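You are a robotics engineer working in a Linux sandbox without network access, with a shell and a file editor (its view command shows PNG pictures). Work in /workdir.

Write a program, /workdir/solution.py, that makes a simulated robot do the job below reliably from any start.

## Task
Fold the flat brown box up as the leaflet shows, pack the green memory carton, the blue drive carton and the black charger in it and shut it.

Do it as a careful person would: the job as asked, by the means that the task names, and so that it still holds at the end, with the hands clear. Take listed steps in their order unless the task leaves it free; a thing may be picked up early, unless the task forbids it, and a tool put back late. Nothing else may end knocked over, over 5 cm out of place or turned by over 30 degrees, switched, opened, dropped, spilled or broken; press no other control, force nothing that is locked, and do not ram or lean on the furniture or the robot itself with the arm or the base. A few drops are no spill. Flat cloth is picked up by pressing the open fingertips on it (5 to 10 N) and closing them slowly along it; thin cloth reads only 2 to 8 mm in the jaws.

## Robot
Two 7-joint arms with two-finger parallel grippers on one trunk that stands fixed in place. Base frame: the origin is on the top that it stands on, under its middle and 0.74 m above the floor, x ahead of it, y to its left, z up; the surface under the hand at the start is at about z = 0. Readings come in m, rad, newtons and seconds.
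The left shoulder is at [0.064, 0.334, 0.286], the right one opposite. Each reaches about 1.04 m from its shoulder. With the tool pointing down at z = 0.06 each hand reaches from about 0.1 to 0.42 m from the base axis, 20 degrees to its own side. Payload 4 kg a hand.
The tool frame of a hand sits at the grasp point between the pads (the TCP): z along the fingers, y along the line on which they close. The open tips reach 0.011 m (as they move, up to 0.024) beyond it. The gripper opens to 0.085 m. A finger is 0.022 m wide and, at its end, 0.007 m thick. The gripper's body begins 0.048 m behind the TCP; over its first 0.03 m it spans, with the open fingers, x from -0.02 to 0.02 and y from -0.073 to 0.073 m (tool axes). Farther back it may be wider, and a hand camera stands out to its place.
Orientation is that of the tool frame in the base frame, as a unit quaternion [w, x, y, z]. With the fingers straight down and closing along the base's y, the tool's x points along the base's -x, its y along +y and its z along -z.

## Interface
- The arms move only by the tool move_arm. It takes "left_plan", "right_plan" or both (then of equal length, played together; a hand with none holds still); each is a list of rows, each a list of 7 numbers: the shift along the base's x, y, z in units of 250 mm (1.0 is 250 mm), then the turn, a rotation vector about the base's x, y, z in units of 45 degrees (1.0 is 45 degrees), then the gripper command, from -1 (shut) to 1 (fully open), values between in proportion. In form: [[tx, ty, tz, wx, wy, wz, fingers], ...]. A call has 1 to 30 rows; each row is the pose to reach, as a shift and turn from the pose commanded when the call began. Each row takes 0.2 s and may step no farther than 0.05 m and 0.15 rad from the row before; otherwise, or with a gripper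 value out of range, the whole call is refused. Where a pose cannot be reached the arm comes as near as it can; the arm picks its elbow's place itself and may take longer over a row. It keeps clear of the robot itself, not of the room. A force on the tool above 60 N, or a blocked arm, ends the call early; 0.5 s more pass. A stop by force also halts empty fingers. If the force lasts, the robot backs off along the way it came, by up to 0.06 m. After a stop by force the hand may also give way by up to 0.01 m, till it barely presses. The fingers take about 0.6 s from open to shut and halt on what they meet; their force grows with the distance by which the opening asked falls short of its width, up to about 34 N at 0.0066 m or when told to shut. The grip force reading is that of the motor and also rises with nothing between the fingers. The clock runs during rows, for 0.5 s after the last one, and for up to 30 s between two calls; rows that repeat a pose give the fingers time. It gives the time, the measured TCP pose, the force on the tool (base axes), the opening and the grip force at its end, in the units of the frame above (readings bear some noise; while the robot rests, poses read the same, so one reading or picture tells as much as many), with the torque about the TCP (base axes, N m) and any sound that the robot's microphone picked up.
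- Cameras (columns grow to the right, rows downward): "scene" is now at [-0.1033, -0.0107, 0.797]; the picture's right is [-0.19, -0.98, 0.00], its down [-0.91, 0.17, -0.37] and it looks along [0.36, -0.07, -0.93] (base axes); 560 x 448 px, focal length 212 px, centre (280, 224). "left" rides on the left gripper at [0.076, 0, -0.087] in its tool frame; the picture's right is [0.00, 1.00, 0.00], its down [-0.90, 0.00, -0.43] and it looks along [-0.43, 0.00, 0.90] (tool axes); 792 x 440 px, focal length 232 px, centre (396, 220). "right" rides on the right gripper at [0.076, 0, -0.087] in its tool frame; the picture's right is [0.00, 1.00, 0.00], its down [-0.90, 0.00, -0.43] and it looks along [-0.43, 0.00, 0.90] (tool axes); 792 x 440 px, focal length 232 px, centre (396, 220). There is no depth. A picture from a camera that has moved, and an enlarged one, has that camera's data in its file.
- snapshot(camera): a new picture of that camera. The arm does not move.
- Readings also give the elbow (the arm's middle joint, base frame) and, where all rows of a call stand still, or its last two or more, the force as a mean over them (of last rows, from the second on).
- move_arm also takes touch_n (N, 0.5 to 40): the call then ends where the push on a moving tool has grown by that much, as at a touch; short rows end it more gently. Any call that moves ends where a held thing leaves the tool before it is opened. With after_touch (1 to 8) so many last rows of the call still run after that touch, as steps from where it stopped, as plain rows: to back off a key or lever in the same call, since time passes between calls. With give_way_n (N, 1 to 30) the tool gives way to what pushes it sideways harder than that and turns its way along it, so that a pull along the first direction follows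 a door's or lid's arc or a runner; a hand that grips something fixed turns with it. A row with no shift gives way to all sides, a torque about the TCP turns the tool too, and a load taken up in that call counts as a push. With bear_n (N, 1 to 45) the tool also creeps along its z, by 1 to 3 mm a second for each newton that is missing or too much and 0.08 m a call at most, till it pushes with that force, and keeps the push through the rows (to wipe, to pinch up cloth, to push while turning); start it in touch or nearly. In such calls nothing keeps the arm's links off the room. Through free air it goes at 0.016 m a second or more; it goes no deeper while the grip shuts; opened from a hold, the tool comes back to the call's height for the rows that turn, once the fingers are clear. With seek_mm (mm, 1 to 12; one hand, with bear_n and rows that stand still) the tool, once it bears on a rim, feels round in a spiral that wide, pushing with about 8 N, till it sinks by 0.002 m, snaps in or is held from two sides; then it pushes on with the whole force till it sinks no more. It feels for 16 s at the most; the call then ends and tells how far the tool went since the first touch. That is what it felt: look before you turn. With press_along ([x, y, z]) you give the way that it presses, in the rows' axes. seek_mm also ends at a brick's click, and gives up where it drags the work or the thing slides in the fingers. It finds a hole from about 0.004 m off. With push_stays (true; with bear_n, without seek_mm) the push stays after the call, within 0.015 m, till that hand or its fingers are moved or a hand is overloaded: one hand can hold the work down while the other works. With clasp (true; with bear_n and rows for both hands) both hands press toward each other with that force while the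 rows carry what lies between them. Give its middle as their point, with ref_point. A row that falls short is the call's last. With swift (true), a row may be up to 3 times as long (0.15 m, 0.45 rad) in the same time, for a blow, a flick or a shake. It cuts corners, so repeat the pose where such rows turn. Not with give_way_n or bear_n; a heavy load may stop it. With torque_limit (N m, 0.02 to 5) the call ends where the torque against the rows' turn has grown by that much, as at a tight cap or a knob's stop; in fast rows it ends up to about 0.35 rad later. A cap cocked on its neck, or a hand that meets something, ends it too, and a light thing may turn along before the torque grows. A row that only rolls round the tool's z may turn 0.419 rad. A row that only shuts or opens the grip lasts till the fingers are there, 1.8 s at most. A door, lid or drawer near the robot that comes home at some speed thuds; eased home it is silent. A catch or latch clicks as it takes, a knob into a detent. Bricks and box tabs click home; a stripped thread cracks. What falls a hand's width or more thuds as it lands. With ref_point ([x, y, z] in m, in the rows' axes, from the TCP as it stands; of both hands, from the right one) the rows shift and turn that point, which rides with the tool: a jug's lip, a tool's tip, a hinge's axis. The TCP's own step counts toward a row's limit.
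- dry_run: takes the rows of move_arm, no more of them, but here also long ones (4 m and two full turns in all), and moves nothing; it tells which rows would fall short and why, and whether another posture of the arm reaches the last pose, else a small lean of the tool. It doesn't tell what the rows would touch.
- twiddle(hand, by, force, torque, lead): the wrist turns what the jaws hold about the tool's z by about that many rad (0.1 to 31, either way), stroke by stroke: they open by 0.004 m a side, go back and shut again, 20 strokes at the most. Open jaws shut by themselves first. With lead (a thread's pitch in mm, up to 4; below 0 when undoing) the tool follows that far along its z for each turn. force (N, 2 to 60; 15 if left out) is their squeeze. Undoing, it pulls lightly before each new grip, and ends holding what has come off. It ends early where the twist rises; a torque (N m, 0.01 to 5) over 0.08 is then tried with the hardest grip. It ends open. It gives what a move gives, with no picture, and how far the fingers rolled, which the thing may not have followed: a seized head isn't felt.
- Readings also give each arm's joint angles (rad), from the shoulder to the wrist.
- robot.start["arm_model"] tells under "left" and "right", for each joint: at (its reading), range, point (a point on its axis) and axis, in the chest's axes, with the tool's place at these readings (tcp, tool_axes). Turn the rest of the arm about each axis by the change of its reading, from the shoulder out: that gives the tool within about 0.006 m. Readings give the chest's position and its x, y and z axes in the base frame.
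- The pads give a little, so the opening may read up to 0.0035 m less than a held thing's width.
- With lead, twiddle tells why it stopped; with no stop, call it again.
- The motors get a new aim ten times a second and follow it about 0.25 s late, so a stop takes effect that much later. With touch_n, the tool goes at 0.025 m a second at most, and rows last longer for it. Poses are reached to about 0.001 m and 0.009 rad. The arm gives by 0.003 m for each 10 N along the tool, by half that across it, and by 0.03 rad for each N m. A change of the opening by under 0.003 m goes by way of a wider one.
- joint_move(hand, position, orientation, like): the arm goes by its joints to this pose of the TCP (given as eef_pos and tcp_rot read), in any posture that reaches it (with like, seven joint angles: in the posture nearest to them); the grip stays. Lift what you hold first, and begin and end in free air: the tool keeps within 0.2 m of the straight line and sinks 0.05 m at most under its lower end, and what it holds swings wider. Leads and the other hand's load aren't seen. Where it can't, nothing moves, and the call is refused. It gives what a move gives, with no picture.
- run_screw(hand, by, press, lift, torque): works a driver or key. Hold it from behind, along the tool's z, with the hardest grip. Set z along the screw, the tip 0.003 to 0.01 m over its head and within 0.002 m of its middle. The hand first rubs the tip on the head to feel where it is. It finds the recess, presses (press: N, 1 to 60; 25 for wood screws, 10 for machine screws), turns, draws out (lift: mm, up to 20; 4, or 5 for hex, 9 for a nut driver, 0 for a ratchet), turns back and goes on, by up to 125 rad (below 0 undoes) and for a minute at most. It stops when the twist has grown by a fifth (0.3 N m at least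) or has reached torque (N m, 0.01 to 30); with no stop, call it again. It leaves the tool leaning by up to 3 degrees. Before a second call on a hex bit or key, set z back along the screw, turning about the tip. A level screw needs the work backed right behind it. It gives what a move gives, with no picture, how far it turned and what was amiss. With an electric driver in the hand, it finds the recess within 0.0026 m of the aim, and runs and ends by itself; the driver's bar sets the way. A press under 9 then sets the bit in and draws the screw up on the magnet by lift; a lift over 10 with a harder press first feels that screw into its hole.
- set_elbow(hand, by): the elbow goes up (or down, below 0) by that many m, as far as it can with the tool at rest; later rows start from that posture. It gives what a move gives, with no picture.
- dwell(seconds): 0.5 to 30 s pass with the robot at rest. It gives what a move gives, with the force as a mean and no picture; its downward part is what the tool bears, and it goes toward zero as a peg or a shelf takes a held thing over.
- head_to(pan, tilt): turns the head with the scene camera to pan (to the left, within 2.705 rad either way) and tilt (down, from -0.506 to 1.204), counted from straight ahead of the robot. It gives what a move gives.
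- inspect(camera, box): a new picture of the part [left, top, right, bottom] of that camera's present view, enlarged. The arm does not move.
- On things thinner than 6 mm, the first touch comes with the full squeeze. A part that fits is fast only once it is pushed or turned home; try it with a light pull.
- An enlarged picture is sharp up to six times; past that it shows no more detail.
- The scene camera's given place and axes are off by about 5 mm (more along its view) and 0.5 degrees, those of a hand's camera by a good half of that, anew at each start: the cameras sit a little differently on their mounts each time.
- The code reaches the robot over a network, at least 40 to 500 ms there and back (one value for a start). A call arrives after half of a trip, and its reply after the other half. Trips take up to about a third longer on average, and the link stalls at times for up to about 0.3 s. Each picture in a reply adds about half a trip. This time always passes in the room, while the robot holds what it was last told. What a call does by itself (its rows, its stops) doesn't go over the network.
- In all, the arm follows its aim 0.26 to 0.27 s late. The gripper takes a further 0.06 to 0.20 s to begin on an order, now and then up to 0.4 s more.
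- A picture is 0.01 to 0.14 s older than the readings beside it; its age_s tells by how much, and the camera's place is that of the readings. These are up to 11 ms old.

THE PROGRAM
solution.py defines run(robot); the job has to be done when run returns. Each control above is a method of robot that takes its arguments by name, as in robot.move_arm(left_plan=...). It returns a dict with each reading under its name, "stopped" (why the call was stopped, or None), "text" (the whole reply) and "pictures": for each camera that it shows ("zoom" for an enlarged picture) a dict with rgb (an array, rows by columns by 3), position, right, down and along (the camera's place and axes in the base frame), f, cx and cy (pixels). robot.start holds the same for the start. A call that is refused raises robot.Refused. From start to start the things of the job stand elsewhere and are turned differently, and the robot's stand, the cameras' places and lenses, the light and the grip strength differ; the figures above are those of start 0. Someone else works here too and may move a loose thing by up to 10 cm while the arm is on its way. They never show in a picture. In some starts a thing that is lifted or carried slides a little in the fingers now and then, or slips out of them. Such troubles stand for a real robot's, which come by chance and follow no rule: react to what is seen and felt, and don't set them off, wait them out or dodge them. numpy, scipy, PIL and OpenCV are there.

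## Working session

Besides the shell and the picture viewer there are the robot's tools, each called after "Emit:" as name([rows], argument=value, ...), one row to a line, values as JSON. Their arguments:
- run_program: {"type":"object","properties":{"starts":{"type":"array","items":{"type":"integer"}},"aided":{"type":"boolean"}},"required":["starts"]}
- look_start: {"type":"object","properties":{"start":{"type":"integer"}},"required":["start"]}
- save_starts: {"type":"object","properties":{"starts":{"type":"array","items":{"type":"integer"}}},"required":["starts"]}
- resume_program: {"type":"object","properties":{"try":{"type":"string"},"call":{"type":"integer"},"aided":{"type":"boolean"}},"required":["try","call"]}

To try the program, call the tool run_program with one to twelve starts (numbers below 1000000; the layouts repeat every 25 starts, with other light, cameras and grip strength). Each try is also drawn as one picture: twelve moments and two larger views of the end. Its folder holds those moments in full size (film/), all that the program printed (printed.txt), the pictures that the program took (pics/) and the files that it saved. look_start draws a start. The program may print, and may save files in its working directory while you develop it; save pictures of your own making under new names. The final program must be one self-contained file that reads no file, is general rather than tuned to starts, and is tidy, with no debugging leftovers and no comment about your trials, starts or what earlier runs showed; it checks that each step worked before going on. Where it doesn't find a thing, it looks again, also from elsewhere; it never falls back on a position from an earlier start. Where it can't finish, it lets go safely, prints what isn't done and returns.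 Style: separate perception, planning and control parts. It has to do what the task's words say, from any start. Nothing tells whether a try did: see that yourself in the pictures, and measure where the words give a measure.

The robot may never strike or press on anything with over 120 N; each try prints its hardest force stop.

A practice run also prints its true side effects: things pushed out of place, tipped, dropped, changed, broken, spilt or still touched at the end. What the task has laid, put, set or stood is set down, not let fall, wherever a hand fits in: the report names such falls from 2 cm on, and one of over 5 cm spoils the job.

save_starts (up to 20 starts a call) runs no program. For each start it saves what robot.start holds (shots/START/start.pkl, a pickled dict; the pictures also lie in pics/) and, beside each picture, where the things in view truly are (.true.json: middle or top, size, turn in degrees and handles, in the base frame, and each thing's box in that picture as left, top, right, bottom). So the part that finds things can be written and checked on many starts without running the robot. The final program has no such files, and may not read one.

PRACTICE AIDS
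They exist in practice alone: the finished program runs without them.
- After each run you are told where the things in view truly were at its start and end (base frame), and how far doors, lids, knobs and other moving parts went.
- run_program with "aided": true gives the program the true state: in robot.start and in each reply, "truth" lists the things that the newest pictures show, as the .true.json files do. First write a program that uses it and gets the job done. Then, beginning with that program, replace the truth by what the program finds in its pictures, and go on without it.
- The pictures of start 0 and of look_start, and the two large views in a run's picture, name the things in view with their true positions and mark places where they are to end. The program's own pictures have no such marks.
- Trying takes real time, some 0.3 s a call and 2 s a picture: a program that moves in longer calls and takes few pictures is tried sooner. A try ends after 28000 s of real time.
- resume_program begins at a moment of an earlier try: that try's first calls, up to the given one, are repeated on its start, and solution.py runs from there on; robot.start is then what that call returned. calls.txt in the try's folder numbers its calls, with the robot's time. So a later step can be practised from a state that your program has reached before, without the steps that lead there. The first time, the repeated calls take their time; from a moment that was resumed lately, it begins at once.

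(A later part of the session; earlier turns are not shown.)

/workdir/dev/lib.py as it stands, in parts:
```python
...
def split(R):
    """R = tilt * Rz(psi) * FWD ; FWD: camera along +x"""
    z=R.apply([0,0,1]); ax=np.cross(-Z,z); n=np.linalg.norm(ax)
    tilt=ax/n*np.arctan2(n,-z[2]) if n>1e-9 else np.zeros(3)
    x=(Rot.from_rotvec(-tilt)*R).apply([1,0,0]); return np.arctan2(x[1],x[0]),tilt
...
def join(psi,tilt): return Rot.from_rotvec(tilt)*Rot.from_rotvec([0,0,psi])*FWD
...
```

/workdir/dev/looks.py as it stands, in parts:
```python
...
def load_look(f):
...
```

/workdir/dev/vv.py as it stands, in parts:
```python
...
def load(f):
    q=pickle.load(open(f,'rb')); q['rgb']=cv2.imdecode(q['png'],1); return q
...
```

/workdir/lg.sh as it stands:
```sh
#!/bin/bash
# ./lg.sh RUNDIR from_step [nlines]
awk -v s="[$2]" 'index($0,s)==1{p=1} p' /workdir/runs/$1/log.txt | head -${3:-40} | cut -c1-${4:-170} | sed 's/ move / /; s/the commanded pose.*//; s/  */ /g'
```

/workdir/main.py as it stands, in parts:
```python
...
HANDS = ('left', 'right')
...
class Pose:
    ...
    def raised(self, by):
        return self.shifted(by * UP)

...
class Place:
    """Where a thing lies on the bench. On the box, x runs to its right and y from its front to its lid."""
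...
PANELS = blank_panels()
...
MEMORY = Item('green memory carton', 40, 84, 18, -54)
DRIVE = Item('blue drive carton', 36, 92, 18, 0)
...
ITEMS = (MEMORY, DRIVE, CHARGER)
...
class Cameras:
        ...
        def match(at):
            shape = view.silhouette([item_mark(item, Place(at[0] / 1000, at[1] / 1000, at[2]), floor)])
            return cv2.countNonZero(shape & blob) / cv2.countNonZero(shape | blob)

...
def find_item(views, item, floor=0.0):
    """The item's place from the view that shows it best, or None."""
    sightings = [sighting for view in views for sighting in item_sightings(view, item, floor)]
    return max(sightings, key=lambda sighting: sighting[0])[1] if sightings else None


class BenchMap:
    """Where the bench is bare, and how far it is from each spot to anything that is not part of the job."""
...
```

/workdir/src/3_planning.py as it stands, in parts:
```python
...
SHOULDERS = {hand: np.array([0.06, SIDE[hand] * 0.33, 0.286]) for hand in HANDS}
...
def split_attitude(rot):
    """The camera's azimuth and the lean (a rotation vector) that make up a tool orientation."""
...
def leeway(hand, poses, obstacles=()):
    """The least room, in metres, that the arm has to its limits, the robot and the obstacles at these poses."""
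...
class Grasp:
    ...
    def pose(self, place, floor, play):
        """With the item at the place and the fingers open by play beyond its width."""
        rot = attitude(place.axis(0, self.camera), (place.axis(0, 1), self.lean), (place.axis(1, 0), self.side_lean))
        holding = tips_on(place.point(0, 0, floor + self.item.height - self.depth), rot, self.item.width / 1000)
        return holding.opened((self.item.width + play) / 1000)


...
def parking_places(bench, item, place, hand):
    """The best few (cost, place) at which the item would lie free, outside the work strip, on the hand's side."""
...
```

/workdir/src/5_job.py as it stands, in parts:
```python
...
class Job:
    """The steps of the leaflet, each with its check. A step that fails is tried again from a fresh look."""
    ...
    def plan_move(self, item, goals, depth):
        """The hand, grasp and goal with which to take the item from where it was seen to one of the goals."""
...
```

```bash
cd /workdir && cat runs/063_start115/printed.txt | head; ./lg.sh 063_start115 11 32 250 | sed -E 's/stopped in row/STOP/' | cut -c1-190; echo; ./lg.sh 063_start113 11 16 250 | sed -E 's/stopped in row/STOP/' | cut -c1-190; grep -h -A1 '^\[11\]' runs/06[023]*/looks.txt | grep look
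```

```text
fold up the back wall: the tray has fallen back
fold up the back wall: the box has moved
fold up the back wall: the box has moved
fold up the back wall: the box has moved
FAILED at 11
[11] #255 t556 r511 fold up the back wall
256 slide_by_pinch:1567 r[250,-103,102] F[0,0,0] g40.0 | [0.243, -0.038] -1.0 
259 slide_by_pinch:1569 r[252,-100,46] F[0,0,0] g40.0 | [0.243, -0.038] -1.0 
260 slide_by_pinch:1571 r[252,-100,46] F[0,0,0] g9.6 | [0.244, -0.036] -1.0 wt=91
261 slide_by_pinch:1572 r[260,-181,46] F[0,-1,1] g9.6 | [0.251, -0.117] 0.0 
262 slide_by_pinch:1573 r[260,-181,46] F[0,0,0] g40.3 | [0.25, -0.118] 0.0 
263 slide_by_pinch:1574 r[261,-182,109] F[0,0,0] g40.3 | [0.25, -0.118] 0.0 
264 look:1367 r[357,-267,209] F[0,0,0] g0.0 | [0.25, -0.118] 0.0 
 #267 look (250,-118,-0.0) err 0.4,0.2,-0.0
268 hold:1610 l[175,94,37] F[-1,0,0] g0.0 | [0.25, -0.118] 0.0 
269 hold:1610 l[175,93,27] F[-1,0,0] g0.0 STOP 6 (left hand): the force on the tool changed by as much | [0.25, -0.118] 0.0 
270 hold:1610 l[175,93,27] F[0,1,17] g0.0 | [0.25, -0.118] 0.0 
273 pinch_tray:1795 r[351,-184,77] F[0,0,0] g40.2 | [0.25, -0.118] 0.0 
274 pinch_tray:1796 r[354,-132,40] F[0,0,-1] g40.2 | [0.25, -0.118] 0.0 
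275 pinch_tray:1797 r[353,-132,40] F[-2,0,0] g2.8 | [0.251, -0.117] 0.0 
276 fold_back_wall:1815 r[354,-15,84] F[-1,-7,7] g3.2 | [0.253, -0.074] 1.0 rbe=88
277 dwel fold_back_wall:1816 l[176,93,26] F[0,1,25] g0.0 r[354,-14,84] F[0,-5,8] g3.2 | [0.253, -0.074] 1.0 
278 fold_back_wall:1817 r[354,-81,90] F[-2,4,-3] g3.0 | [0.252, -0.11] 1.0 bw=22 l=5
279 release_tray:1800 r[354,-81,90] F[0,0,-1] g40.3 | [0.252, -0.11] 1.0 bw=26 l=-0
280 release_tray:1801 r[354,-93,145] F[1,1,0] g40.3 | [0.252, -0.11] 1.0 
281 fold_back_wall:1819 l[176,94,76] F[0,0,1] g0.0 | [0.253, -0.117] 1.0 
282 look:1367 l[359,267,212] F[1,0,0] g0.0 r[361,-271,209] F[-1,0,0] g0.0 | [0.253, -0.118] 1.0 
 #285 look (253,-118,0.6) err -0.3,0.4,-0.4 bw 25/26
 #288 look (253,-118,0.6) err -0.3,0.4,-0.4 bw 25/26
289 hold:1610 l[178,96,39] F[0,0,0] g0.0 | [0.252, -0.111] 1.0 
290 hold:1610 l[173,93,27] F[-1,-1,1] g0.0 STOP 7 (left hand): the force on the tool changed by as much | [0.252, -0.11] 1.0 
291 hold:1610 l[173,93,26] F[1,0,16] g0.0 | [0.252, -0.11] 1.0 
294 let_go:1440 l[173,94,67] F[-1,0,0] g0.0 | [0.252, -0.116] 1.0 
295 let_go:1445 l[361,272,211] F[0,-1,0] g0.0 | [0.252, -0.118] 1.0 
 #298 look (253,-118,0.6) err 0.7,0.2,-0.4 bw 26/26
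299 hold:1610 l[176,91,37] F[0,0,0] g0.0 | [0.252, -0.111] 1.0 
300 hold:1610 l[174,93,27] F[0,-1,1] g0.0 STOP 6 (left hand): the force on the tool changed by as much | [0.252, -0.11] 1.0 

[11] #260 t531 r476 fold up the back wall
261 slide_by_pinch:1567 r[242,-104,106] F[0,-1,0] g40.3 | [0.238, -0.041] -1.0 
264 slide_by_pinch:1569 r[245,-104,45] F[0,0,-1] g40.3 | [0.238, -0.041] -1.0 
265 slide_by_pinch:1571 r[245,-104,45] F[0,-1,1] g9.6 | [0.238, -0.04] -1.0 
266 slide_by_pinch:1572 r[258,-181,45] F[0,0,0] g9.6 | [0.25, -0.118] 0.0 
267 slide_by_pinch:1573 r[258,-182,44] F[0,0,-1] g40.1 | [0.25, -0.118] 0.0 
268 slide_by_pinch:1574 r[259,-181,104] F[0,0,0] g40.1 | [0.25, -0.118] 0.0 
269 look:1367 r[359,-270,211] F[0,1,1] g0.0 | [0.25, -0.118] 0.0 
 #272 look (251,-118,0.0) err 0.7,0.2,0.0
273 hold:1610 l[175,94,38] F[0,0,0] g0.2 | [0.25, -0.118] 0.0 
274 hold:1610 l[176,93,27] F[0,1,0] g0.2 STOP 6 (left hand): the force on the tool changed by as much | [0.25, -0.118] 0.0 
275 hold:1610 l[176,93,27] F[-1,2,17] g0.2 | [0.25, -0.118] 0.0 
278 pinch_tray:1795 r[352,-183,74] F[0,0,0] g40.1 | [0.25, -0.118] 0.0 
279 pinch_tray:1796 r[352,-132,41] F[1,0,1] g40.1 | [0.25, -0.118] 0.0 
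280 pinch_tray:1797 r[352,-132,41] F[-2,0,1] g2.7 | [0.251, -0.118] 0.0 
281 fold_back_wall:1815 r[354,-8,85] F[3,-5,3] g3.3 | [0.253, -0.051] 1.0 lbe=89 rbe=89 l=2
  #322 look (251,-122,-0.1) err -0.1,-1.0,-0.1
  #275 look (249,-120,0.1) err 0.2,-0.7,0.1
  #267 look (250,-120,-0.4) err 0.6,0.9,-0.4
  #279 look (249,-117,-0.2) err 0.4,1.1,-0.2 wt 90/81 rbe 87/78
  #326 look (250,-121,-0.3) err 0.1,0.5,-0.3 wt 127/84 iw 59/95
  #284 look (249,-121,-0.2) err 0.3,0.4,-0.2
  #253 look (252,-119,-0.3) err 1.6,0.2,0.7
  #269 look (249,-121,0.1) err 0.1,0.3,0.1
  #291 look (250,-119,-0.1) err 1.0,-0.4,-0.1
  #268 look (250,-122,-0.3) err 0.7,0.1,-0.3
  #287 look (250,-119,0.1) err 0.6,1.0,0.1
  #272 look (251,-118,0.0) err 0.7,0.2,0.0
  #267 look (250,-118,-0.0) err 0.4,0.2,-0.0
```

```bash
cd /workdir && for r in runs/060_start[17] runs/062_* runs/063_*; do echo "$(basename $r): $(awk 'index($0,"[11]")==1{p=1} index($0,"[12]")==1{p=0} p' $r/log.txt | grep -E 'fold_back_wall|look \(' | tail -n +2 | head -6| sed -E 's/l\[[^]]*\] F\[[^]]*\] g[0-9.]+ r\[/r[/; s/^[0-9]+ //; s/(dwel|move) [a-z_]+:[0-9]+ //; s/g[0-9.]+//; s/  +/ /g; s/\| \[[0-9.]+, /|/' | awk 'NR==1||NR==3||NR==5' | tr '\n' ';')"; done | cut -c1-250; sed -n '/\[11\]/,/\[12\]/p' runs/063_start113/log.txt | tail -9 | cut -c1-150
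```

```text
060_start1: l[354,9,84] F[-1,3,10] |0.051] 179.0 lbe=91;l[355,77,90] F[1,-1,2] |0.097] 179.0 rbe=90 bw=50 lbe=87; #340 look (253,-122,0.4) bw 46/46 tilt 46;
060_start7: r[351,-9,82] F[1,-5,4] |-0.05] 0.0 rbe=90 lbe=90 l=2;r[351,-74,90] F[3,1,0] |-0.095] 0.0 rbe=87 lbe=86 bw=50 l=0; #293 look (249,-119,-0.1) bw 45/46 tilt 46;
062_start102: 
062_start104: r[354,-18,86] F[1,-4,3] |-0.058] 1.0 rbe=89;r[354,-73,90] F[4,0,7] |-0.094] 1.0 lbe=87 bw=52; #285 look (253,-119,0.3) bw 42/43 tilt 43;
062_start105: l[351,16,86] F[4,6,2] |0.056] 180.0 l=2 lbe=89 rbe=89 iw=100 wt=79;l[351,70,88] F[2,0,2] |0.092] 180.0 l=-0 bw=52 rbe=86; #297 look (250,-116,0.1) wt 90/79 iw 90/100 bw 40/40 tilt 40;
062_start106: r[353,-15,85] F[1,-5,5] |-0.056] 0.0 rbe=89 lbe=89;r[352,-81,92] F[0,4,-3] |-0.1] 0.0 bw=44 lbe=86 l=3; #344 look (250,-120,-0.5) wt 127/84 iw 59/95 bw 40/41 tilt 41;
062_start108: l[351,9,82] F[0,3,7] |0.049] -180.0 l=4 lbe=90 rbe=91;l[351,77,89] F[2,2,0] |0.098] -180.0 l=0 lbe=87 bw=49 rbe=87; #302 look (249,-120,-0.4) bw 45/46 tilt 46;
062_start109: r[355,-7,81] F[-5,-3,9] |-0.047] 0.0 rbe=91 lbe=91 l=4;r[356,-75,87] F[2,-1,2] |-0.096] 1.0 rbe=89 bw=48 lbe=88 l=-0; #271 look (255,-117,0.2) bw 45/46 tilt 46;
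062_start20: l[351,8,83] F[2,6,7] |0.048] 180.0 l=4 lbe=90 rbe=90;l[351,75,90] F[0,-1,3] |0.095] 180.0 l=-0 bw=51 rbe=86 ls=90; #287 look (250,-120,0.2) bw 45/46 tilt 46;
062_start3: r[354,-20,87] F[2,-3,3] |-0.06] 1.0 rbe=89 lbe=89 l=2;r[353,-76,88] F[3,-2,-1] |-0.097] 1.0 bw=47; #309 look (252,-118,0.2) bw 39/40 tilt 40;
063_start102: 
063_start110: r[352,-14,82] F[-1,-4,4] |-0.054] 0.0 rbe=90 l=2;r[350,-80,91] F[-1,2,-1] |-0.099] 0.0 bw=44 rbe=88 l=4; #286 look (250,-122,-0.3) bw 41/42 tilt 42;
063_start111: l[351,17,86] F[3,4,2] |0.057] 180.0 l=2 lbe=89;l[351,71,89] F[1,-3,3] |0.094] 180.0 l=-0 bw=52; #305 look (250,-118,0.2) bw 40/42 tilt 42;
063_start112: 
063_start113: r[354,-8,85] F[3,-5,3] |-0.051] 1.0 lbe=89 rbe=89 l=2;r[354,-76,92] F[2,-1,-2] |-0.096] 1.0 lbe=86 bw=42 rbe=87; #290 look (253,-117,0.4) bw 39/40 tilt 40;
063_start114: 
063_start115: r[354,-15,84] F[-1,-7,7] |-0.074] 1.0 rbe=88;r[354,-81,90] F[-2,4,-3] |-0.11] 1.0 bw=22 l=5; #285 look (253,-118,0.6) err -0.3,0.4,-0.4 bw 25/26;
063_start116: 
063_start117: 
063_start118: 
282 dwel fold_back_wall:1816 l[176,93,26] F[0,3,26] g0.2 r[354,-8,84] F[2,-4,3] g3.3   | [0.253, -0.051] 1.0 
283 move fold_back_wall:1817 r[354,-76,92] F[2,-1,-2] g3.3   | [0.253, -0.096] 1.0 lbe=86 bw=42 rbe=87
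284 move release_tray:1800 r[353,-77,92] F[0,0,0] g39.9   | [0.252, -0.101] 0.0 bw=40 l=-0
285 move release_tray:1801 r[353,-82,145] F[0,0,0] g39.9   | [0.252, -0.101] 0.0 
286 move fold_back_wall:1819 l[177,94,78] F[0,0,0] g0.2   | [0.252, -0.101] 0.0 
287 move look:1367 l[360,272,210] F[0,0,-1] g0.2 r[362,-273,213] F[1,-1,0] g0.0   | [0.252, -0.101] 0.0 
  #290 look (253,-117,0.4) bw 39/40 tilt 40
291 dwel  l[359,271,210] F[-1,0,0] g0.2 r[362,-273,213] F[1,0,0] g0.0   | [0.252, -0.101] 0.0 
[12] #291 t594 r533 fold the right lid wing
```

```bash
cd /workdir && cat runs/063_start112/printed.txt | head; ./lg.sh 063_start112 2 60 250 | sed -E 's/stopped in row/STOP/; s/\| \[.*//' | cut -c1-150 | tail -32; echo;  cat runs/063_start117/printed.txt | cut -c1-250; ./lg.sh 063_start117 2 28 250 | sed -E 's/stopped in row/STOP/; s/\| \[.*//' | cut -c1-150
```

```text
clear the bench: the black charger is not square in the fingers
clear the bench: the fingers came down on something by the blue drive carton
clear the bench: the fingers came down on something by the blue drive carton
clear the bench: the fingers came down on something by the blue drive carton
FAILED at 2
22 set_down:1503 r[302,-376,29] F[-1,0,1] g39.2 STOP 10 (right hand): the force on the tool changed by as mu 
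23 set_down:1506 r[302,-376,28] F[1,-1,0] g49.0 
24 set_down:1507 r[303,-377,90] F[0,1,0] g49.0 
25 look:1367 r[358,-268,208] F[0,0,0] g0.0 
 #28 look (212,12,103.0) err -0.7,-0.1,0.0
29 take:1482 l[318,244,87] F[0,-1,0] g78.1 
31 take:1489 l[320,245,59] F[0,0,-1] g64.1 
32 take:1490 l[319,245,28] F[0,1,0] g64.1 
33 take:1492 l[319,245,28] F[0,0,0] g0.2 
34 let_go:1440 l[320,242,78] F[0,0,-1] g0.2 
35 let_go:1445 l[362,270,210] F[0,0,-1] g0.2 
 #38 look (212,12,103.0) err -0.6,-0.1,0.0
39 take:1482 r[-15,-219,91] F[0,0,0] g72.5 
41 take:1489 r[-15,-220,56] F[0,0,0] g58.7 
42 take:1490 r[-16,-219,46] F[0,0,0] g58.7 STOP 4 (right hand): the force on the tool changed by as muc 
43 let_go:1439 r[-16,-219,46] F[0,-1,0] g74.2 
44 let_go:1440 r[-36,-207,89] F[0,0,0] g74.2 
45 let_go:1445 r[359,-270,211] F[0,0,0] g0.0 
 #48 look (212,12,103.0) err -0.6,0.1,0.0
49 take:1482 r[-17,-219,90] F[0,0,-1] g72.1 
51 take:1489 r[-15,-218,56] F[0,0,0] g57.7 
52 take:1490 r[-15,-218,38] F[-1,0,0] g57.7 STOP 6 (right hand): the force on the tool changed by as muc 
53 let_go:1439 r[-15,-218,38] F[0,0,-1] g74.3 
54 let_go:1440 r[-35,-207,83] F[0,0,-1] g74.3 
55 let_go:1445 r[360,-271,210] F[0,0,0] g0.0 
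 #58 look (212,12,103.0) err -0.7,-0.1,0.0
59 take:1482 r[-16,-218,90] F[0,-1,0] g72.3 
61 take:1489 r[-16,-220,56] F[0,0,0] g58.2 
62 take:1490 r[-16,-219,36] F[-1,0,0] g58.2 STOP 6 (right hand): the force on the tool changed by as muc 
63 let_go:1439 r[-16,-219,36] F[2,-1,1] g74.5 
64 let_go:1440 r[-38,-208,79] F[0,0,-1] g74.5 
65 let_go:1445 r[362,-271,210] F[0,0,0] g0.0 

clear the bench: a move was stopped: stopped in row 13 (right hand): the arm was blocked (arm near the robot's body); the commanded pose is now the measured one
clear the bench: a move was stopped: stopped in row 14 (right hand): the arm was blocked (arm near the robot's body); the commanded pose is now the measured one
clear the bench: a move was stopped: stopped in row 14 (right hand): the arm was blocked (arm near the robot's body); the commanded pose is now the measured one
clear the bench: a move was stopped: stopped in row 14 (right hand): the arm was blocked (arm near the robot's body); the commanded pose is now the measured one
FAILED at 2
[2] #15 t33 r29 clear the bench
16 take:1482 l[229,259,90] F[-1,0,0] g77.3 
18 take:1489 l[231,260,61] F[0,0,0] g63.5 
19 take:1490 l[230,262,29] F[0,0,-1] g63.5 
20 take:1492 l[230,262,30] F[0,0,0] g41.9 
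21 set_down:1499 l[307,310,68] F[0,0,-1] g41.9 
22 set_down:1503 l[308,308,30] F[0,0,0] g41.9 STOP 9 (left hand): the force on the tool changed by as much 
23 set_down:1506 l[308,308,30] F[0,0,-1] g51.7 
24 set_down:1507 l[307,309,91] F[0,-1,-1] g51.7 
25 look:1367 l[363,268,208] F[0,0,0] g0.0 
 #28 look (208,38,68.5) err 0.8,0.3,-0.5
29 take:1482 r[189,-309,114] F[0,0,-1] g75.9 STOP 13 (right hand): the arm was blocked (arm near the robo 
30 let_go:1439 r[189,-308,114] F[0,0,0] g85.3 
31 let_go:1440 r[199,-338,153] F[0,-1,0] g85.3 
32 let_go:1445 r[362,-269,210] F[0,0,0] g0.0 
 #35 look (208,38,68.5) err 0.8,0.2,-0.5
36 take:1482 r[183,-309,112] F[0,0,0] g75.6 STOP 14 (right hand): the arm was blocked (arm near the robo 
37 let_go:1439 r[183,-309,112] F[0,0,0] g85.2 
38 let_go:1440 r[194,-340,151] F[1,0,0] g85.2 
39 let_go:1445 r[361,-271,208] F[-1,0,0] g0.0 
 #42 look (208,38,68.5) err 0.8,0.1,-0.5
43 take:1482 r[185,-309,111] F[0,0,0] g75.6 STOP 14 (right hand): the arm was blocked (arm near the robo 
44 let_go:1439 r[187,-307,111] F[0,0,1] g85.1 
45 let_go:1440 r[198,-340,151] F[1,1,0] g85.1 
46 let_go:1445 r[359,-268,208] F[0,-1,0] g0.0 
 #49 look (208,38,68.5) err 0.8,0.1,-0.5
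50 take:1482 r[181,-310,111] F[0,1,0] g75.6 STOP 14 (right hand): the arm was blocked (arm near the robo 
51 let_go:1439 r[181,-310,111] F[0,0,0] g85.4 
```

```bash
cd /workdir && ls runs/063_start112 runs/063_start112/v | head -60 | tr '\n' ' '; cat /tmp/d.py | head -40; cat dev/vv.py; cat dev/looks.py
```

```text
runs/063_start112: calls.txt film film.png log.txt looks.txt pics printed.txt solution.py state v  runs/063_start112/v: 0004.pkl 0006.pkl 0007.pkl 0008.pkl 0010.pkl 0013.pkl 0017.pkl 0026.pkl 0027.pkl 0028.look 0028.pkl 0030.pkl 0036.pkl 0037.pkl 0038.look 0038.pkl 0040.pkl 0046.pkl 0047.pkl 0048.look 0048.pkl 0050.pkl 0056.pkl 0057.pkl 0058.look 0058.pkl 0060.pkl import sys; sys.path.insert(0,'/workdir/dev')
from looks import *
class A: pass
for f in ('runs/062_start109/v/0394.look','runs/062_start20/v/0422.look','runs/062_start102/v/0049.look'):
    V,P,b,free,tb,T,st=load_look(f); j=Job.__new__(Job); j.views=V; j.box=b; j.walls=st['rest']['walls']; j.places={}
    for it in ITEMS: j.locate(it)
    for it in ITEMS:
        t0=time.time()
        if '102' in f:
            bench=BenchMap(V,b,j.places,it); goals={h:parking_places(bench,it,j.places[it],h) for h in HANDS}
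        else:
            slot=b.place.point(it.slot,SLOT_Y); goals=dict.fromkeys(HANDS,[(0.0,Place(slot[0],slot[1],b.place.yaw))])
        h,g,goal=j.plan_move(it,goals,11); print(f[9:18],it.name[:5],j.is_in_slot(it),h,g.camera,g.lean,g.side_lean,np.round([goal.x,goal.y,goal.yaw],2),'%.1fs'%(time.time()-t0))
import sys,pickle,cv2,numpy as np,glob
def load(f):
    q=pickle.load(open(f,'rb')); q['rgb']=cv2.imdecode(q['png'],1); return q
def sheet(ims,nc,w,out='/tmp/v.png'):
    ims=[cv2.resize(i,(w,int(w*i.shape[0]/i.shape[1])),interpolation=cv2.INTER_AREA) for i in ims]
    rows=[]
    for k in range(0,len(ims),nc):
        r=ims[k:k+nc]; h=max(i.shape[0] for i in r); R=np.zeros((h,w*nc,3),'u1')
        for j,i in enumerate(r): R[:i.shape[0],j*w:(j+1)*w]=i
        rows.append(R)
    cv2.imwrite(out,np.vstack(rows)[...,::-1])
if __name__=='__main__':
    sheet([load(f)['rgb'] for f in sys.argv[3:]],int(sys.argv[1]),int(sys.argv[2]))
import sys; sys.path.insert(0,'/workdir'); sys.path.insert(0,'/workdir/dev')
from main import *
import vv,glob,pickle,os,time
def load_look(f):
    st,free,T=pickle.load(open(f,'rb')); n=int(os.path.basename(f)[:4]); d=os.path.dirname(f)
    C=Cameras.__new__(Cameras); C.bench,C.errors=st['cam']; V=[]; P=[]
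    for k in (n-2,n-1,n):
        p=vv.load('%s/%04d.pkl'%(d,k)); cam=p['camera']
        if st['mir']: p=Mirror.reflect_picture(Mirror,p); cam=OTHER.get(cam,cam)
        V.append(C.view(cam,p)); P.append(p)
    mir=st['mir']; t=T.get('flat brown box'); tb=None
    if t:
        sw=lambda n: n.replace('left','#').replace('right','left').replace('#','right') if mir else n
        tb=Box(Place(t['centre'][0],-t['centre'][1] if mir else t['centre'][1],180-t['yaw'] if mir else t['yaw']),{sw(n):v['now'] for n,v in T.items() if 'now' in v and sw(n) in PANELS})
    return V,P,Box(Place(*st['box'][:3]),*st['box'][3:]),free,tb,T,st
def draw(V,P,box):
    out=[]
    for v,p in zip(V,P):
        im=np.ascontiguousarray((255*(p['rgb']/255)**.7).astype('u1'))
        for s in box.slabs().values(): cv2.polylines(im,[np.round(v.project(s[1])*16).astype('i4')],True,(255,0,255),1,cv2.LINE_AA,4)
        out.append(im)
    return out
if __name__=='__main__':
    ims=[]
    for f in sys.argv[1:]:
        V,P,b,*_=load_look(f); ims+=draw(V,P,b)
    vv.sheet(ims,3,600)
```

```bash
cd /workdir && python3 dev/vv.py 2 760 runs/063_start112/v/0036.pkl runs/063_start112/v/0040.pkl runs/063_start117/v/0026.pkl runs/063_start117/v/0028.pkl; cat > /tmp/e.py <<'E'
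import sys; sys.path.insert(0,'/workdir/dev')
from looks import *
for f,it in (('runs/063_start112/v/0038.look',DRIVE),('runs/063_start117/v/0028.look',MEMORY)):
    V,P,b,free,tb,T,st=load_look(f); j=Job.__new__(Job); j.views=V; j.box=b; j.walls=st['rest']['walls']; j.places={}
    for i in ITEMS:
        p=find_item(V,i)
        j.places[i]=p or Place(*st['places'][i.name]); print(i.name,p,T.get(i.name,{}).get('centre'))
    bench=BenchMap(V,b,j.places,it); goals={h:parking_places(bench,it,j.places[it],h) for h in HANDS}
    h,g,goal=j.plan_move(it,goals,it.height-4); pose=g.pose(j.places[it],0,22); print(h,g.camera,g.lean,g.side_lean,goal,'wrist',pose.wrist,'cam',split_attitude(pose.rot)[0],leeway(h,[pose]),leeway(h,[pose.raised(0.06)]), np.linalg.norm(pose.raised(.06).wrist-SHOULDERS[h]))
E
python3 /tmp/e.py; sed -n 29,30p runs/063_start117/calls.txt | cut -c1-300
```

```text
green memory carton Place(x=np.float64(0.2990623779296875), y=np.float64(-0.37447811889648436), yaw=np.float64(89.94173431396484)) [0.299, -0.376, 0.009]
blue drive carton Place(x=np.float64(-0.005794748306274414), y=np.float64(-0.2222748565673828), yaw=np.float64(61.13655090332031)) [-0.006, -0.224, 0.009]
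black charger Place(x=np.float64(0.2940775146484375), y=np.float64(0.3368087158203125), yaw=np.float64(29.075754165649414)) [0.297, 0.338, 0.012]
right 1 28 0 Place(x=np.float64(0.3500000000000001), y=np.float64(-0.44500000000000006), yaw=-90) wrist [-0.14276827 -0.14677538  0.30331556] cam 151.1365509033203 0.028835832554057916 0.03901396233760801 0.284013962337608
green memory carton Place(x=np.float64(0.1581217346191406), y=np.float64(-0.29970758056640623), yaw=np.float64(20.77139663696289)) [0.157, -0.302, 0.009]
blue drive carton Place(x=np.float64(0.08818965148925781), y=np.float64(-0.14483892822265626), yaw=np.float64(-2.0144729614257812)) [0.088, -0.147, 0.009]
black charger Place(x=np.float64(0.30308697509765625), y=np.float64(0.30783792114257813), yaw=np.float64(-89.86305975914001)) [0.304, 0.308, 0.012]
right -1 -44 0 Place(x=np.float64(0.30000000000000004), y=np.float64(-0.377), yaw=90) wrist [ 0.24007568 -0.51577775  0.25094234] cam -69.22860336303711 0.0018176511490177114 0.0025270322215902793 0.2599283413105672
29 67.4 s move_arm
30 68.7 s move_arm
```

View /tmp/v.png

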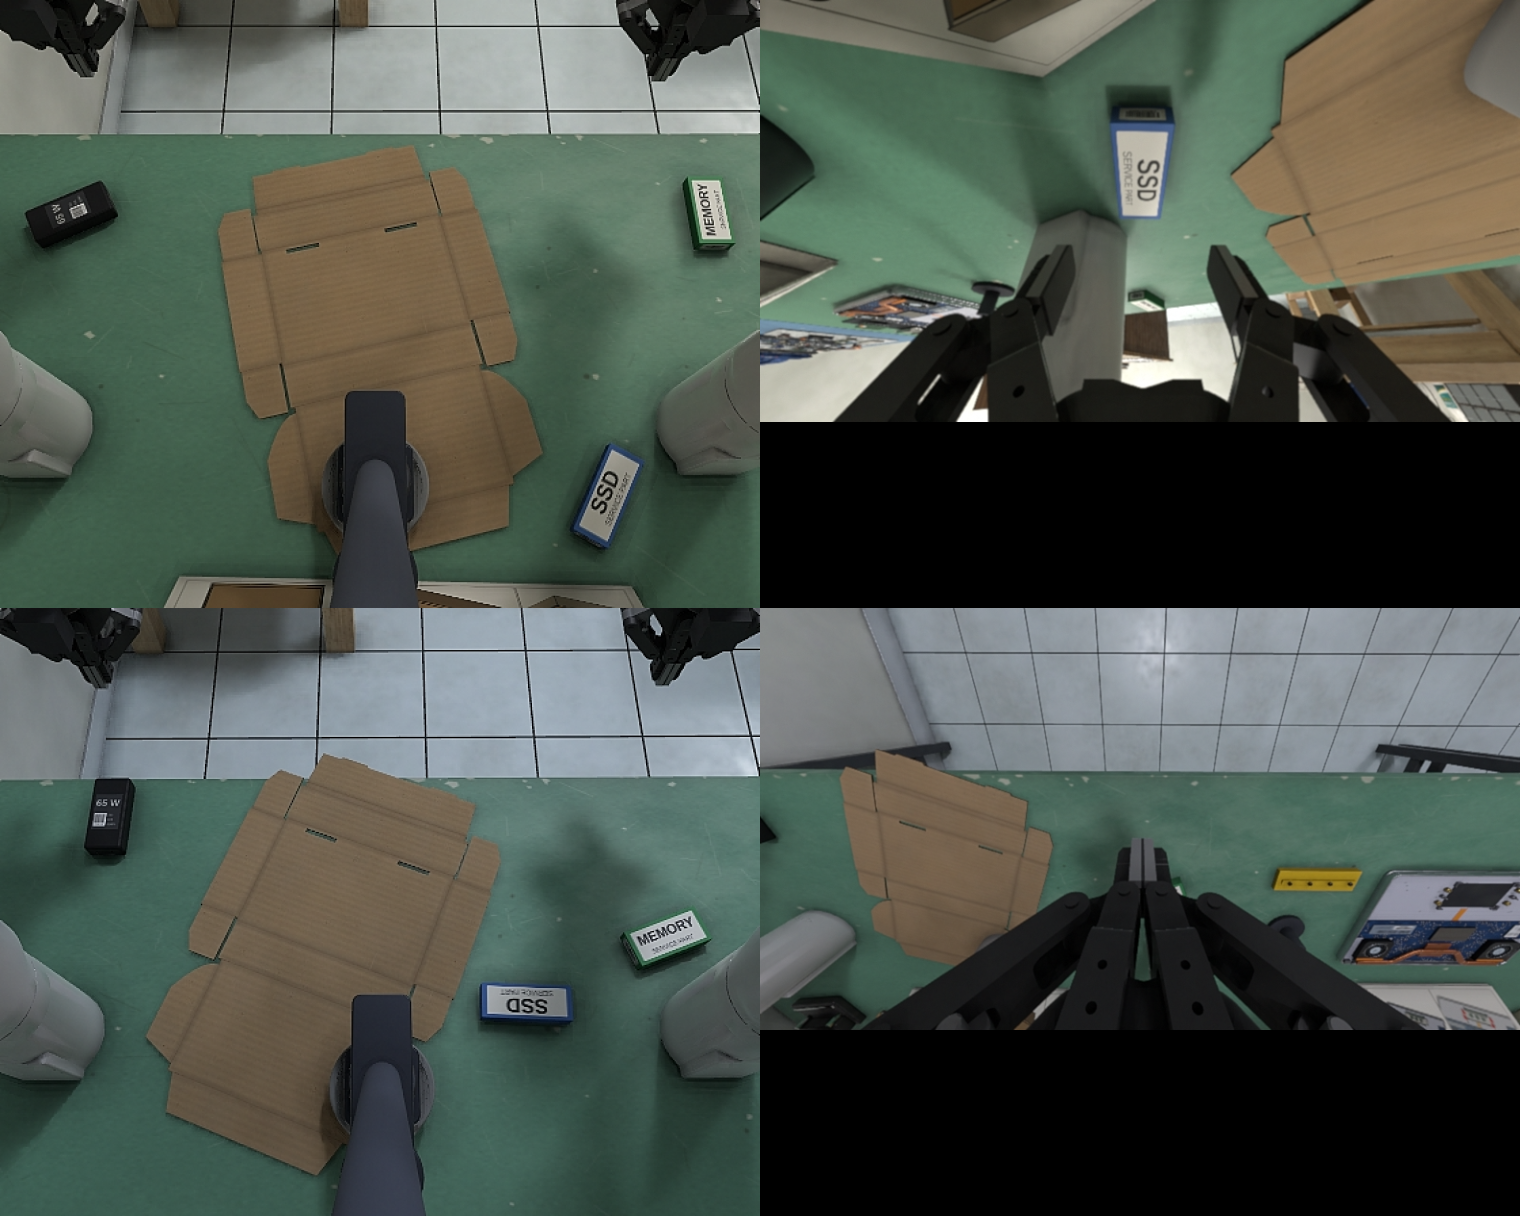

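```bash
cd /workdir && cat > /tmp/e.py <<'E'
import sys; sys.path.insert(0,'/workdir/dev')
from looks import *
import json
for n in (4,36,46,56,60):
    T=vv.load('runs/063_start112/v/%04d.pkl'%n)['truth']
    print(n,[(k,v) for k,v in T.items() if 'leaf' in k or 'sheet' in k or 'instr' in k])
print([ (k,v.get('centre') or v.get('top'),v.get('size')) for k,v in T.items() if k not in PANELS])
for s in range(25):
    fs=glob.glob('shots/%d/pics/*.true.json'%s)+glob.glob('shots/%d/*.true.json'%s); T={}
    for f in fs:
        d=json.load(open(f)); d=d if isinstance(d,list) else d.get('things',d)
        for t in d: T[t['name']]=t
    print(s,' '.join('%s(%d,%d,%d)'%(k[:4],1000*v['centre'][0],1000*v['centre'][1],v['yaw']) for k,v in T.items() if k in [i.name for i in ITEMS] or 'leaf' in k))
E
python3 /tmp/e.py | cut -c1-900
```

```text
4 []
36 []
46 [('leaflet', {'name': 'leaflet', 'centre': [-0.18, -0.025, 0.133], 'size': [0.42, 0.193, 0.265], 'yaw': 88.0, 'tilt': 0, 'foot_top_z': [0.0, 0.265]})]
56 [('leaflet', {'name': 'leaflet', 'centre': [-0.182, -0.024, 0.133], 'size': [0.42, 0.193, 0.265], 'yaw': 88.0, 'tilt': 0, 'foot_top_z': [0.0, 0.265]})]
60 [('leaflet', {'name': 'leaflet', 'centre': [-0.182, -0.024, 0.133], 'size': [0.42, 0.193, 0.265], 'yaw': 88.0, 'tilt': 0, 'foot_top_z': [0.0, 0.265]})]
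[('flat brown box', [0.213, 0.012, 0.002], [0.203, 0.133, 0.003]), ('green memory carton', [0.299, -0.376, 0.009], [0.04, 0.084, 0.018]), ('inside', [0.211, 0.012, 0.003], [0.176, 0.096]), ('blue drive carton', [-0.006, -0.224, 0.009], [0.036, 0.092, 0.018]), ('black charger', [0.297, 0.338, 0.012], [0.042, 0.09, 0.024]), ('small screwdriver', [0.12, -0.589, 0.076], [0.019, 0.019, 0.136]), ('screwdriver stand', [0.12, -0.59, 0.023], [0.068, 0.066, 0.046]), ('bracket screw', [0.24, -0.557, 0.014], [0.007, 0.007, 0.008]), ('screw rack', [0.24, -0.605, 0.007], [0.13, 0.04, 0.013]), ('leaflet', [-0.182, -0.024, 0.133], [0.42, 0.193, 0.265]), ('duct tape', [-0.18, -0.46, 0.024], [0.115, 0.115, 0.048])]
0 gree(135,138,39) blue(324,77,-166) blac(165,-354,-40) leaf(533,-134,-87)
1 blue(221,392,-35) blac(221,-43,-50) leaf(527,172,-89)
2 gree(194,-69,22) blue(41,-128,-160) blac(224,357,-81)
3 gree(16,-199,-125) blue(168,-406,-4) blac(204,310,174)
4 gree(158,-255,99) blue(12,-200,-10) blac(285,199,32)
5 gree(93,216,-78) blue(215,265,70) blac(239,-310,141) leaf(534,45,-87)
6 gree(204,-401,138) blue(183,-249,-77) blac(228,185,45)
7 gree(183,-207,-156) blue(61,-209,-80) blac(190,451,-146)
8 gree(130,224,-96) blue(181,129,79) blac(203,-407,162) leaf(529,-175,-91)
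9 gree(198,-202,48) blue(79,-191,-17) blac(229,443,-45)
10 gree(323,-254,-123) blue(181,-281,126) blac(180,222,-168)
11 gree(195,257,5) blue(322,243,108) blac(229,-298,-104) leaf(531,-38,-89)
12 gree(285,-315,-96) blue(-6,-224,-120) blac(321,246,25)
13 gree(207,-195,-79) blue(7,-196,171) blac(209,350,156)
14 gree(312,-386,-157) blue(193,-363,-112) blac(165,221,-81)
15 gree(294,-274,73) blue(194,-353,105) blac(104,192,-105)
16 gree(166,-291,-49) blue(9,-194,-44) blac(197,227,13)
17 gree(157,-302,-159) blue(88,-147,-3) blac(227,266,-150)
18 gree(163,216,134) blue(175,363,102) blac(169,-266,-64) leaf(532,-69,-92)
19 gree(97,-185,50) blue(257,-290,169) blac(191,255,-80)
20 gree(276,434,126) blue(285,317,18) blac(27,-154,-66) leaf(533,99,-92)
21 gree(286,-289,174) blue(186,-314,177) blac(243,182,-90)
22 gree(271,-278,142) blue(160,-238,-175) blac(145,209,90)
23 gree(320,-363,100) blue(106,-227,-110) blac(153,234,75)
24 gree(208,-256,-42) blue(41,-156,-31) blac(178,257,-73)
```

```bash
cd /workdir && for r in 063_start110 063_start111 063_start113 062_start104; do echo == $r; ./lg.sh $r 12 60 250 | awk 'index($0,"[13]")==1{exit} 1' | grep -E 'wedge|fold_panel|look \(' | sed -E 's/stopped in row.*\|/STOP |/; s/[a-z_]+:[0-9]+ //' | cut -c1-150 | head -11; done; cat > /tmp/e.py <<'E'
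import sys; sys.path.insert(0,'/workdir/dev')
from looks import *
import re
for d in sorted(glob.glob('runs/06[023]*')):
    fs=sorted(glob.glob(d+'/v/*.pkl'))
    T=pickle.load(open(fs[-1],'rb'))['truth']; t=T.get('leaflet')
    if t: print(d[5:],t['centre'],t['size'],t['yaw'])
E
python3 /tmp/e.py
```

```text
== 063_start110
293 r[401,64,28] F[0,0,1] g0.0 | [0.249, -0.105] 0.0 
294 r[403,64,24] F[-1,1,3] g0.0 | [0.249, -0.105] 0.0 
295 dwel l[211,83,28] F[-1,4,34] g0.1 r[403,64,24] F[-2,0,2] g0.0 | [0.249, -0.105] 0.0 
296 r[394,63,24] F[5,0,1] g0.0 | [0.249, -0.105] 0.0 
297 dwel l[211,83,28] F[-2,5,35] g0.1 r[394,63,24] F[6,1,0] g0.0 | [0.249, -0.105] 0.0 
298 r[394,63,24] F[7,-1,1] g0.0 | [0.249, -0.105] 0.0 
299 dwel l[211,83,28] F[-3,4,35] g0.1 r[394,63,24] F[7,-1,0] g0.0 | [0.249, -0.105] 0.0 
300 r[334,64,39] F[0,1,0] g0.0 | [0.249, -0.105] 0.0 rlw=4
301 dwel l[211,83,28] F[-2,5,34] g0.1 r[335,64,39] F[0,0,-1] g0.0 | [0.249, -0.105] 0.0 
302 r[380,63,50] F[1,0,-1] g0.0 | [0.249, -0.105] 0.0 
303 r[379,64,108] F[0,0,1] g0.0 | [0.249, -0.105] 0.0 
== 063_start111
312 l[401,-69,28] F[0,0,0] g0.0 | [0.25, 0.103] 180.0 
313 l[402,-68,24] F[0,-1,2] g0.0 | [0.25, 0.103] 180.0 
314 dwel l[402,-68,24] F[0,0,3] g0.0 r[211,-86,28] F[-3,-5,35] g0.3 | [0.25, 0.103] 180.0 
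315 l[394,-67,24] F[7,0,0] g0.0 | [0.25, 0.103] 180.0 
316 dwel l[394,-67,24] F[8,0,0] g0.0 r[211,-86,28] F[-3,-4,36] g0.3 | [0.25, 0.103] 180.0 
317 l[332,-68,38] F[0,0,0] g0.0 | [0.25, 0.103] 180.0 llw=17
318 dwel l[332,-68,38] F[1,0,0] g0.0 r[211,-86,28] F[-2,-4,35] g0.3 | [0.25, 0.103] 180.0 
319 l[378,-68,49] F[0,0,0] g0.0 | [0.25, 0.103] 180.0 
320 l[378,-69,110] F[0,0,0] g0.0 | [0.25, 0.103] 180.0 
321 r[209,-84,76] F[0,1,0] g0.3 | [0.25, 0.103] 180.0 
 #325 look (250,-118,0.2) rlw 14/17 tilt 42
== 063_start113
297 r[406,70,30] F[0,2,0] g0.0 | [0.252, -0.101] 0.0 
298 r[402,71,21] F[1,0,0] g0.0 | [0.252, -0.101] 0.0 
299 dwel l[212,86,28] F[-3,2,34] g0.2 r[402,71,22] F[0,0,1] g0.0 | [0.252, -0.101] 0.0 
300 r[396,70,22] F[10,0,0] g0.0 | [0.252, -0.101] 0.0 rlw=2
301 dwel l[212,85,28] F[-3,2,35] g0.2 r[396,70,22] F[10,0,0] g0.0 | [0.252, -0.101] 0.0 
302 r[334,70,39] F[2,0,1] g0.0 | [0.252, -0.101] 0.0 rlw=155
303 dwel l[212,85,28] F[-4,3,34] g0.2 r[332,70,38] F[2,1,2] g0.0 | [0.252, -0.101] 0.0 rlw=158
304 r[377,70,47] F[1,0,0] g0.0 | [0.252, -0.101] 0.0 rlw=93
305 r[378,71,107] F[0,0,0] g0.0 | [0.252, -0.101] 0.0 
306 l[213,88,76] F[0,0,0] g0.2 | [0.252, -0.101] 0.0 
 #310 look (253,-117,0.3) rlw 95/93 tilt 40
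== 062_start104
292 r[404,68,30] F[1,0,0] g0.1 | [0.253, -0.102] 1.0 
293 r[404,68,24] F[-2,-2,6] g0.1 | [0.253, -0.102] 1.0 
294 dwel l[212,84,28] F[-3,3,34] g0.0 r[404,68,24] F[-3,-1,6] g0.1 | [0.253, -0.102] 1.0 
295 r[396,68,24] F[5,-2,6] g0.1 | [0.253, -0.102] 1.0 
296 dwel l[212,84,28] F[-2,3,34] g0.0 r[396,68,24] F[5,-1,6] g0.1 | [0.253, -0.102] 1.0 
297 r[396,68,24] F[6,-1,5] g0.1 | [0.253, -0.102] 1.0 
298 dwel l[212,84,28] F[-3,4,34] g0.0 r[396,68,24] F[7,0,5] g0.1 | [0.253, -0.102] 1.0 
299 r[336,68,38] F[3,-2,2] g0.1 | [0.253, -0.102] 1.0 rlw=154
300 dwel l[212,84,28] F[-3,2,33] g0.0 r[336,68,38] F[1,0,3] g0.1 | [0.253, -0.102] 1.0 
301 r[381,67,46] F[0,0,0] g0.1 | [0.253, -0.102] 1.0 rlw=92
302 r[380,67,107] F[0,0,-1] g0.1 | [0.253, -0.102] 1.0 
060_start1 [0.527, 0.172, 0.133] [0.42, 0.193, 0.265] -89.0
060_start20 [0.533, 0.099, 0.133] [0.42, 0.193, 0.265] -92.0
060_start3 [-0.181, -0.053, 0.133] [0.42, 0.193, 0.265] 88.0
062_start102 [-0.231, 0.108, 0.133] [0.42, 0.193, 0.265] 91.0
062_start104 [-0.186, -0.041, 0.133] [0.42, 0.193, 0.265] 89.0
062_start105 [0.534, 0.045, 0.133] [0.42, 0.193, 0.265] -87.0
062_start108 [0.53, -0.175, 0.133] [0.42, 0.193, 0.265] -91.0
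062_start20 [0.533, 0.099, 0.133] [0.42, 0.193, 0.265] -92.0
062_start3 [-0.181, -0.053, 0.133] [0.42, 0.193, 0.265] 88.0
063_start111 [0.531, -0.038, 0.133] [0.42, 0.193, 0.265] -89.0
063_start112 [-0.182, -0.024, 0.133] [0.42, 0.193, 0.265] 88.0
063_start116 [-0.194, -0.032, 0.133] [0.42, 0.193, 0.265] 90.0
063_start118 [0.532, -0.068, 0.133] [0.42, 0.193, 0.265] -92.0
```

```bash
cd /workdir && cat > /tmp/e.py <<'E'
import glob,re,numpy as np
for d in sorted(glob.glob('runs/06[23]*')):
    L=open(d+'/log.txt').read().split('\n'); step=None; out=[]
    for i,l in enumerate(L):
        m=re.match(r'\[(\d+)\]',l)
        if m: step=int(m.group(1))
        if 'move fold_panel' in l and 'dwel wedge' in L[i-1] and step in(3,4,13,14):
            h=l.split()[3][0]; F=eval(re.search(h+r'\[[^]]*\] F(\[[^]]*\])',L[i-1]).group(1))
            a=re.findall(r'(?:ls|rs|llw|rlw|lf)=(-?\d+)',l); ok=a and max(map(int,a))>90
            out.append('%d:%.0f/%d%s'%(step,np.hypot(*F[:2]),F[2],'' if ok else '!!'))
    print(d[5:],' '.join(out))
E
python3 /tmp/e.py; grep -B3 -A8 'let_go' runs/063_start118/log.txt | head -14 | cut -c1-150
```

```text
062_start102 
062_start104 3:12/5 4:15/11 13:14/13 14:15/4
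062_start105 3:20/7 4:16/2 13:16/8 14:17/4
062_start106 3:13/15 4:16/4 13:18/8 14:15/5
062_start108 3:19/9 4:14/2 13:17/7 14:16/9
062_start109 3:11/7 4:17/6 13:18/14 14:16/3
062_start20 3:18/8 4:17/5 13:16/9 14:16/3
062_start3 3:16/7 4:13/4!! 4:12/4 13:18/8 14:16/2
063_start102 3:15/3 4:18/6
063_start110 3:16/5 4:14/11 13:17/8 14:20/6
063_start111 3:17/10 4:16/6 13:16/7 14:14/2
063_start112 
063_start113 3:17/5 4:16/9 13:15/6 14:16/13
063_start114 3:17/6 4:17/6
063_start115 3:15/14 4:13/8
063_start116 3:16/6 4:16/7
063_start117 
063_start118 3:15/1 4:18/11
  #107 look (240,3,90.0) err 0.7,0.4,-0.0 rs 81/80
108 move hold:1610 r[240,-61,38] F[0,-1,0] g0.0   | [0.239, -0.003] 90.0 
109 move hold:1610 r[239,-65,27] F[0,0,3] g0.0   | [0.239, -0.003] 90.0 
110 move let_go:1440 r[238,-76,76] F[0,-1,0] g0.0   | [0.239, -0.003] 90.0 
111 move let_go:1445 r[361,-271,208] F[0,-1,1] g0.0   | [0.239, -0.003] 90.0 
  #114 look (240,3,90.0) err 0.7,0.5,-0.0 ls -1/0
115 move hold:1610 r[241,-59,41] F[0,0,0] g0.0   | [0.239, -0.003] 90.0 
116 move hold:1610 r[240,-63,27] F[0,0,2] g0.0 stopped in row 7 (right hand): the force on the tool changed by as muc  | [0.239, -0.003] 90.0 
117 move hold:1610 r[240,-62,26] F[-1,-2,15] g0.0   | [0.239, -0.003] 90.0 
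120 move wedge:1616 l[242,164,32] F[0,0,0] g0.0   | [0.239, -0.003] 90.0 
121 move wedge:1617 l[242,162,24] F[1,1,9] g0.0   | [0.239, -0.003] 90.0 
122 dwel wedge:1618 l[242,162,24] F[0,1,9] g0.0 r[240,-62,26] F[-3,-6,35] g0.0   | [0.239, -0.003] 90.0 
123 move wedge:1621 l[240,154,24] F[5,18,11] g0.0   | [0.24, -0.003] 90.0 
```

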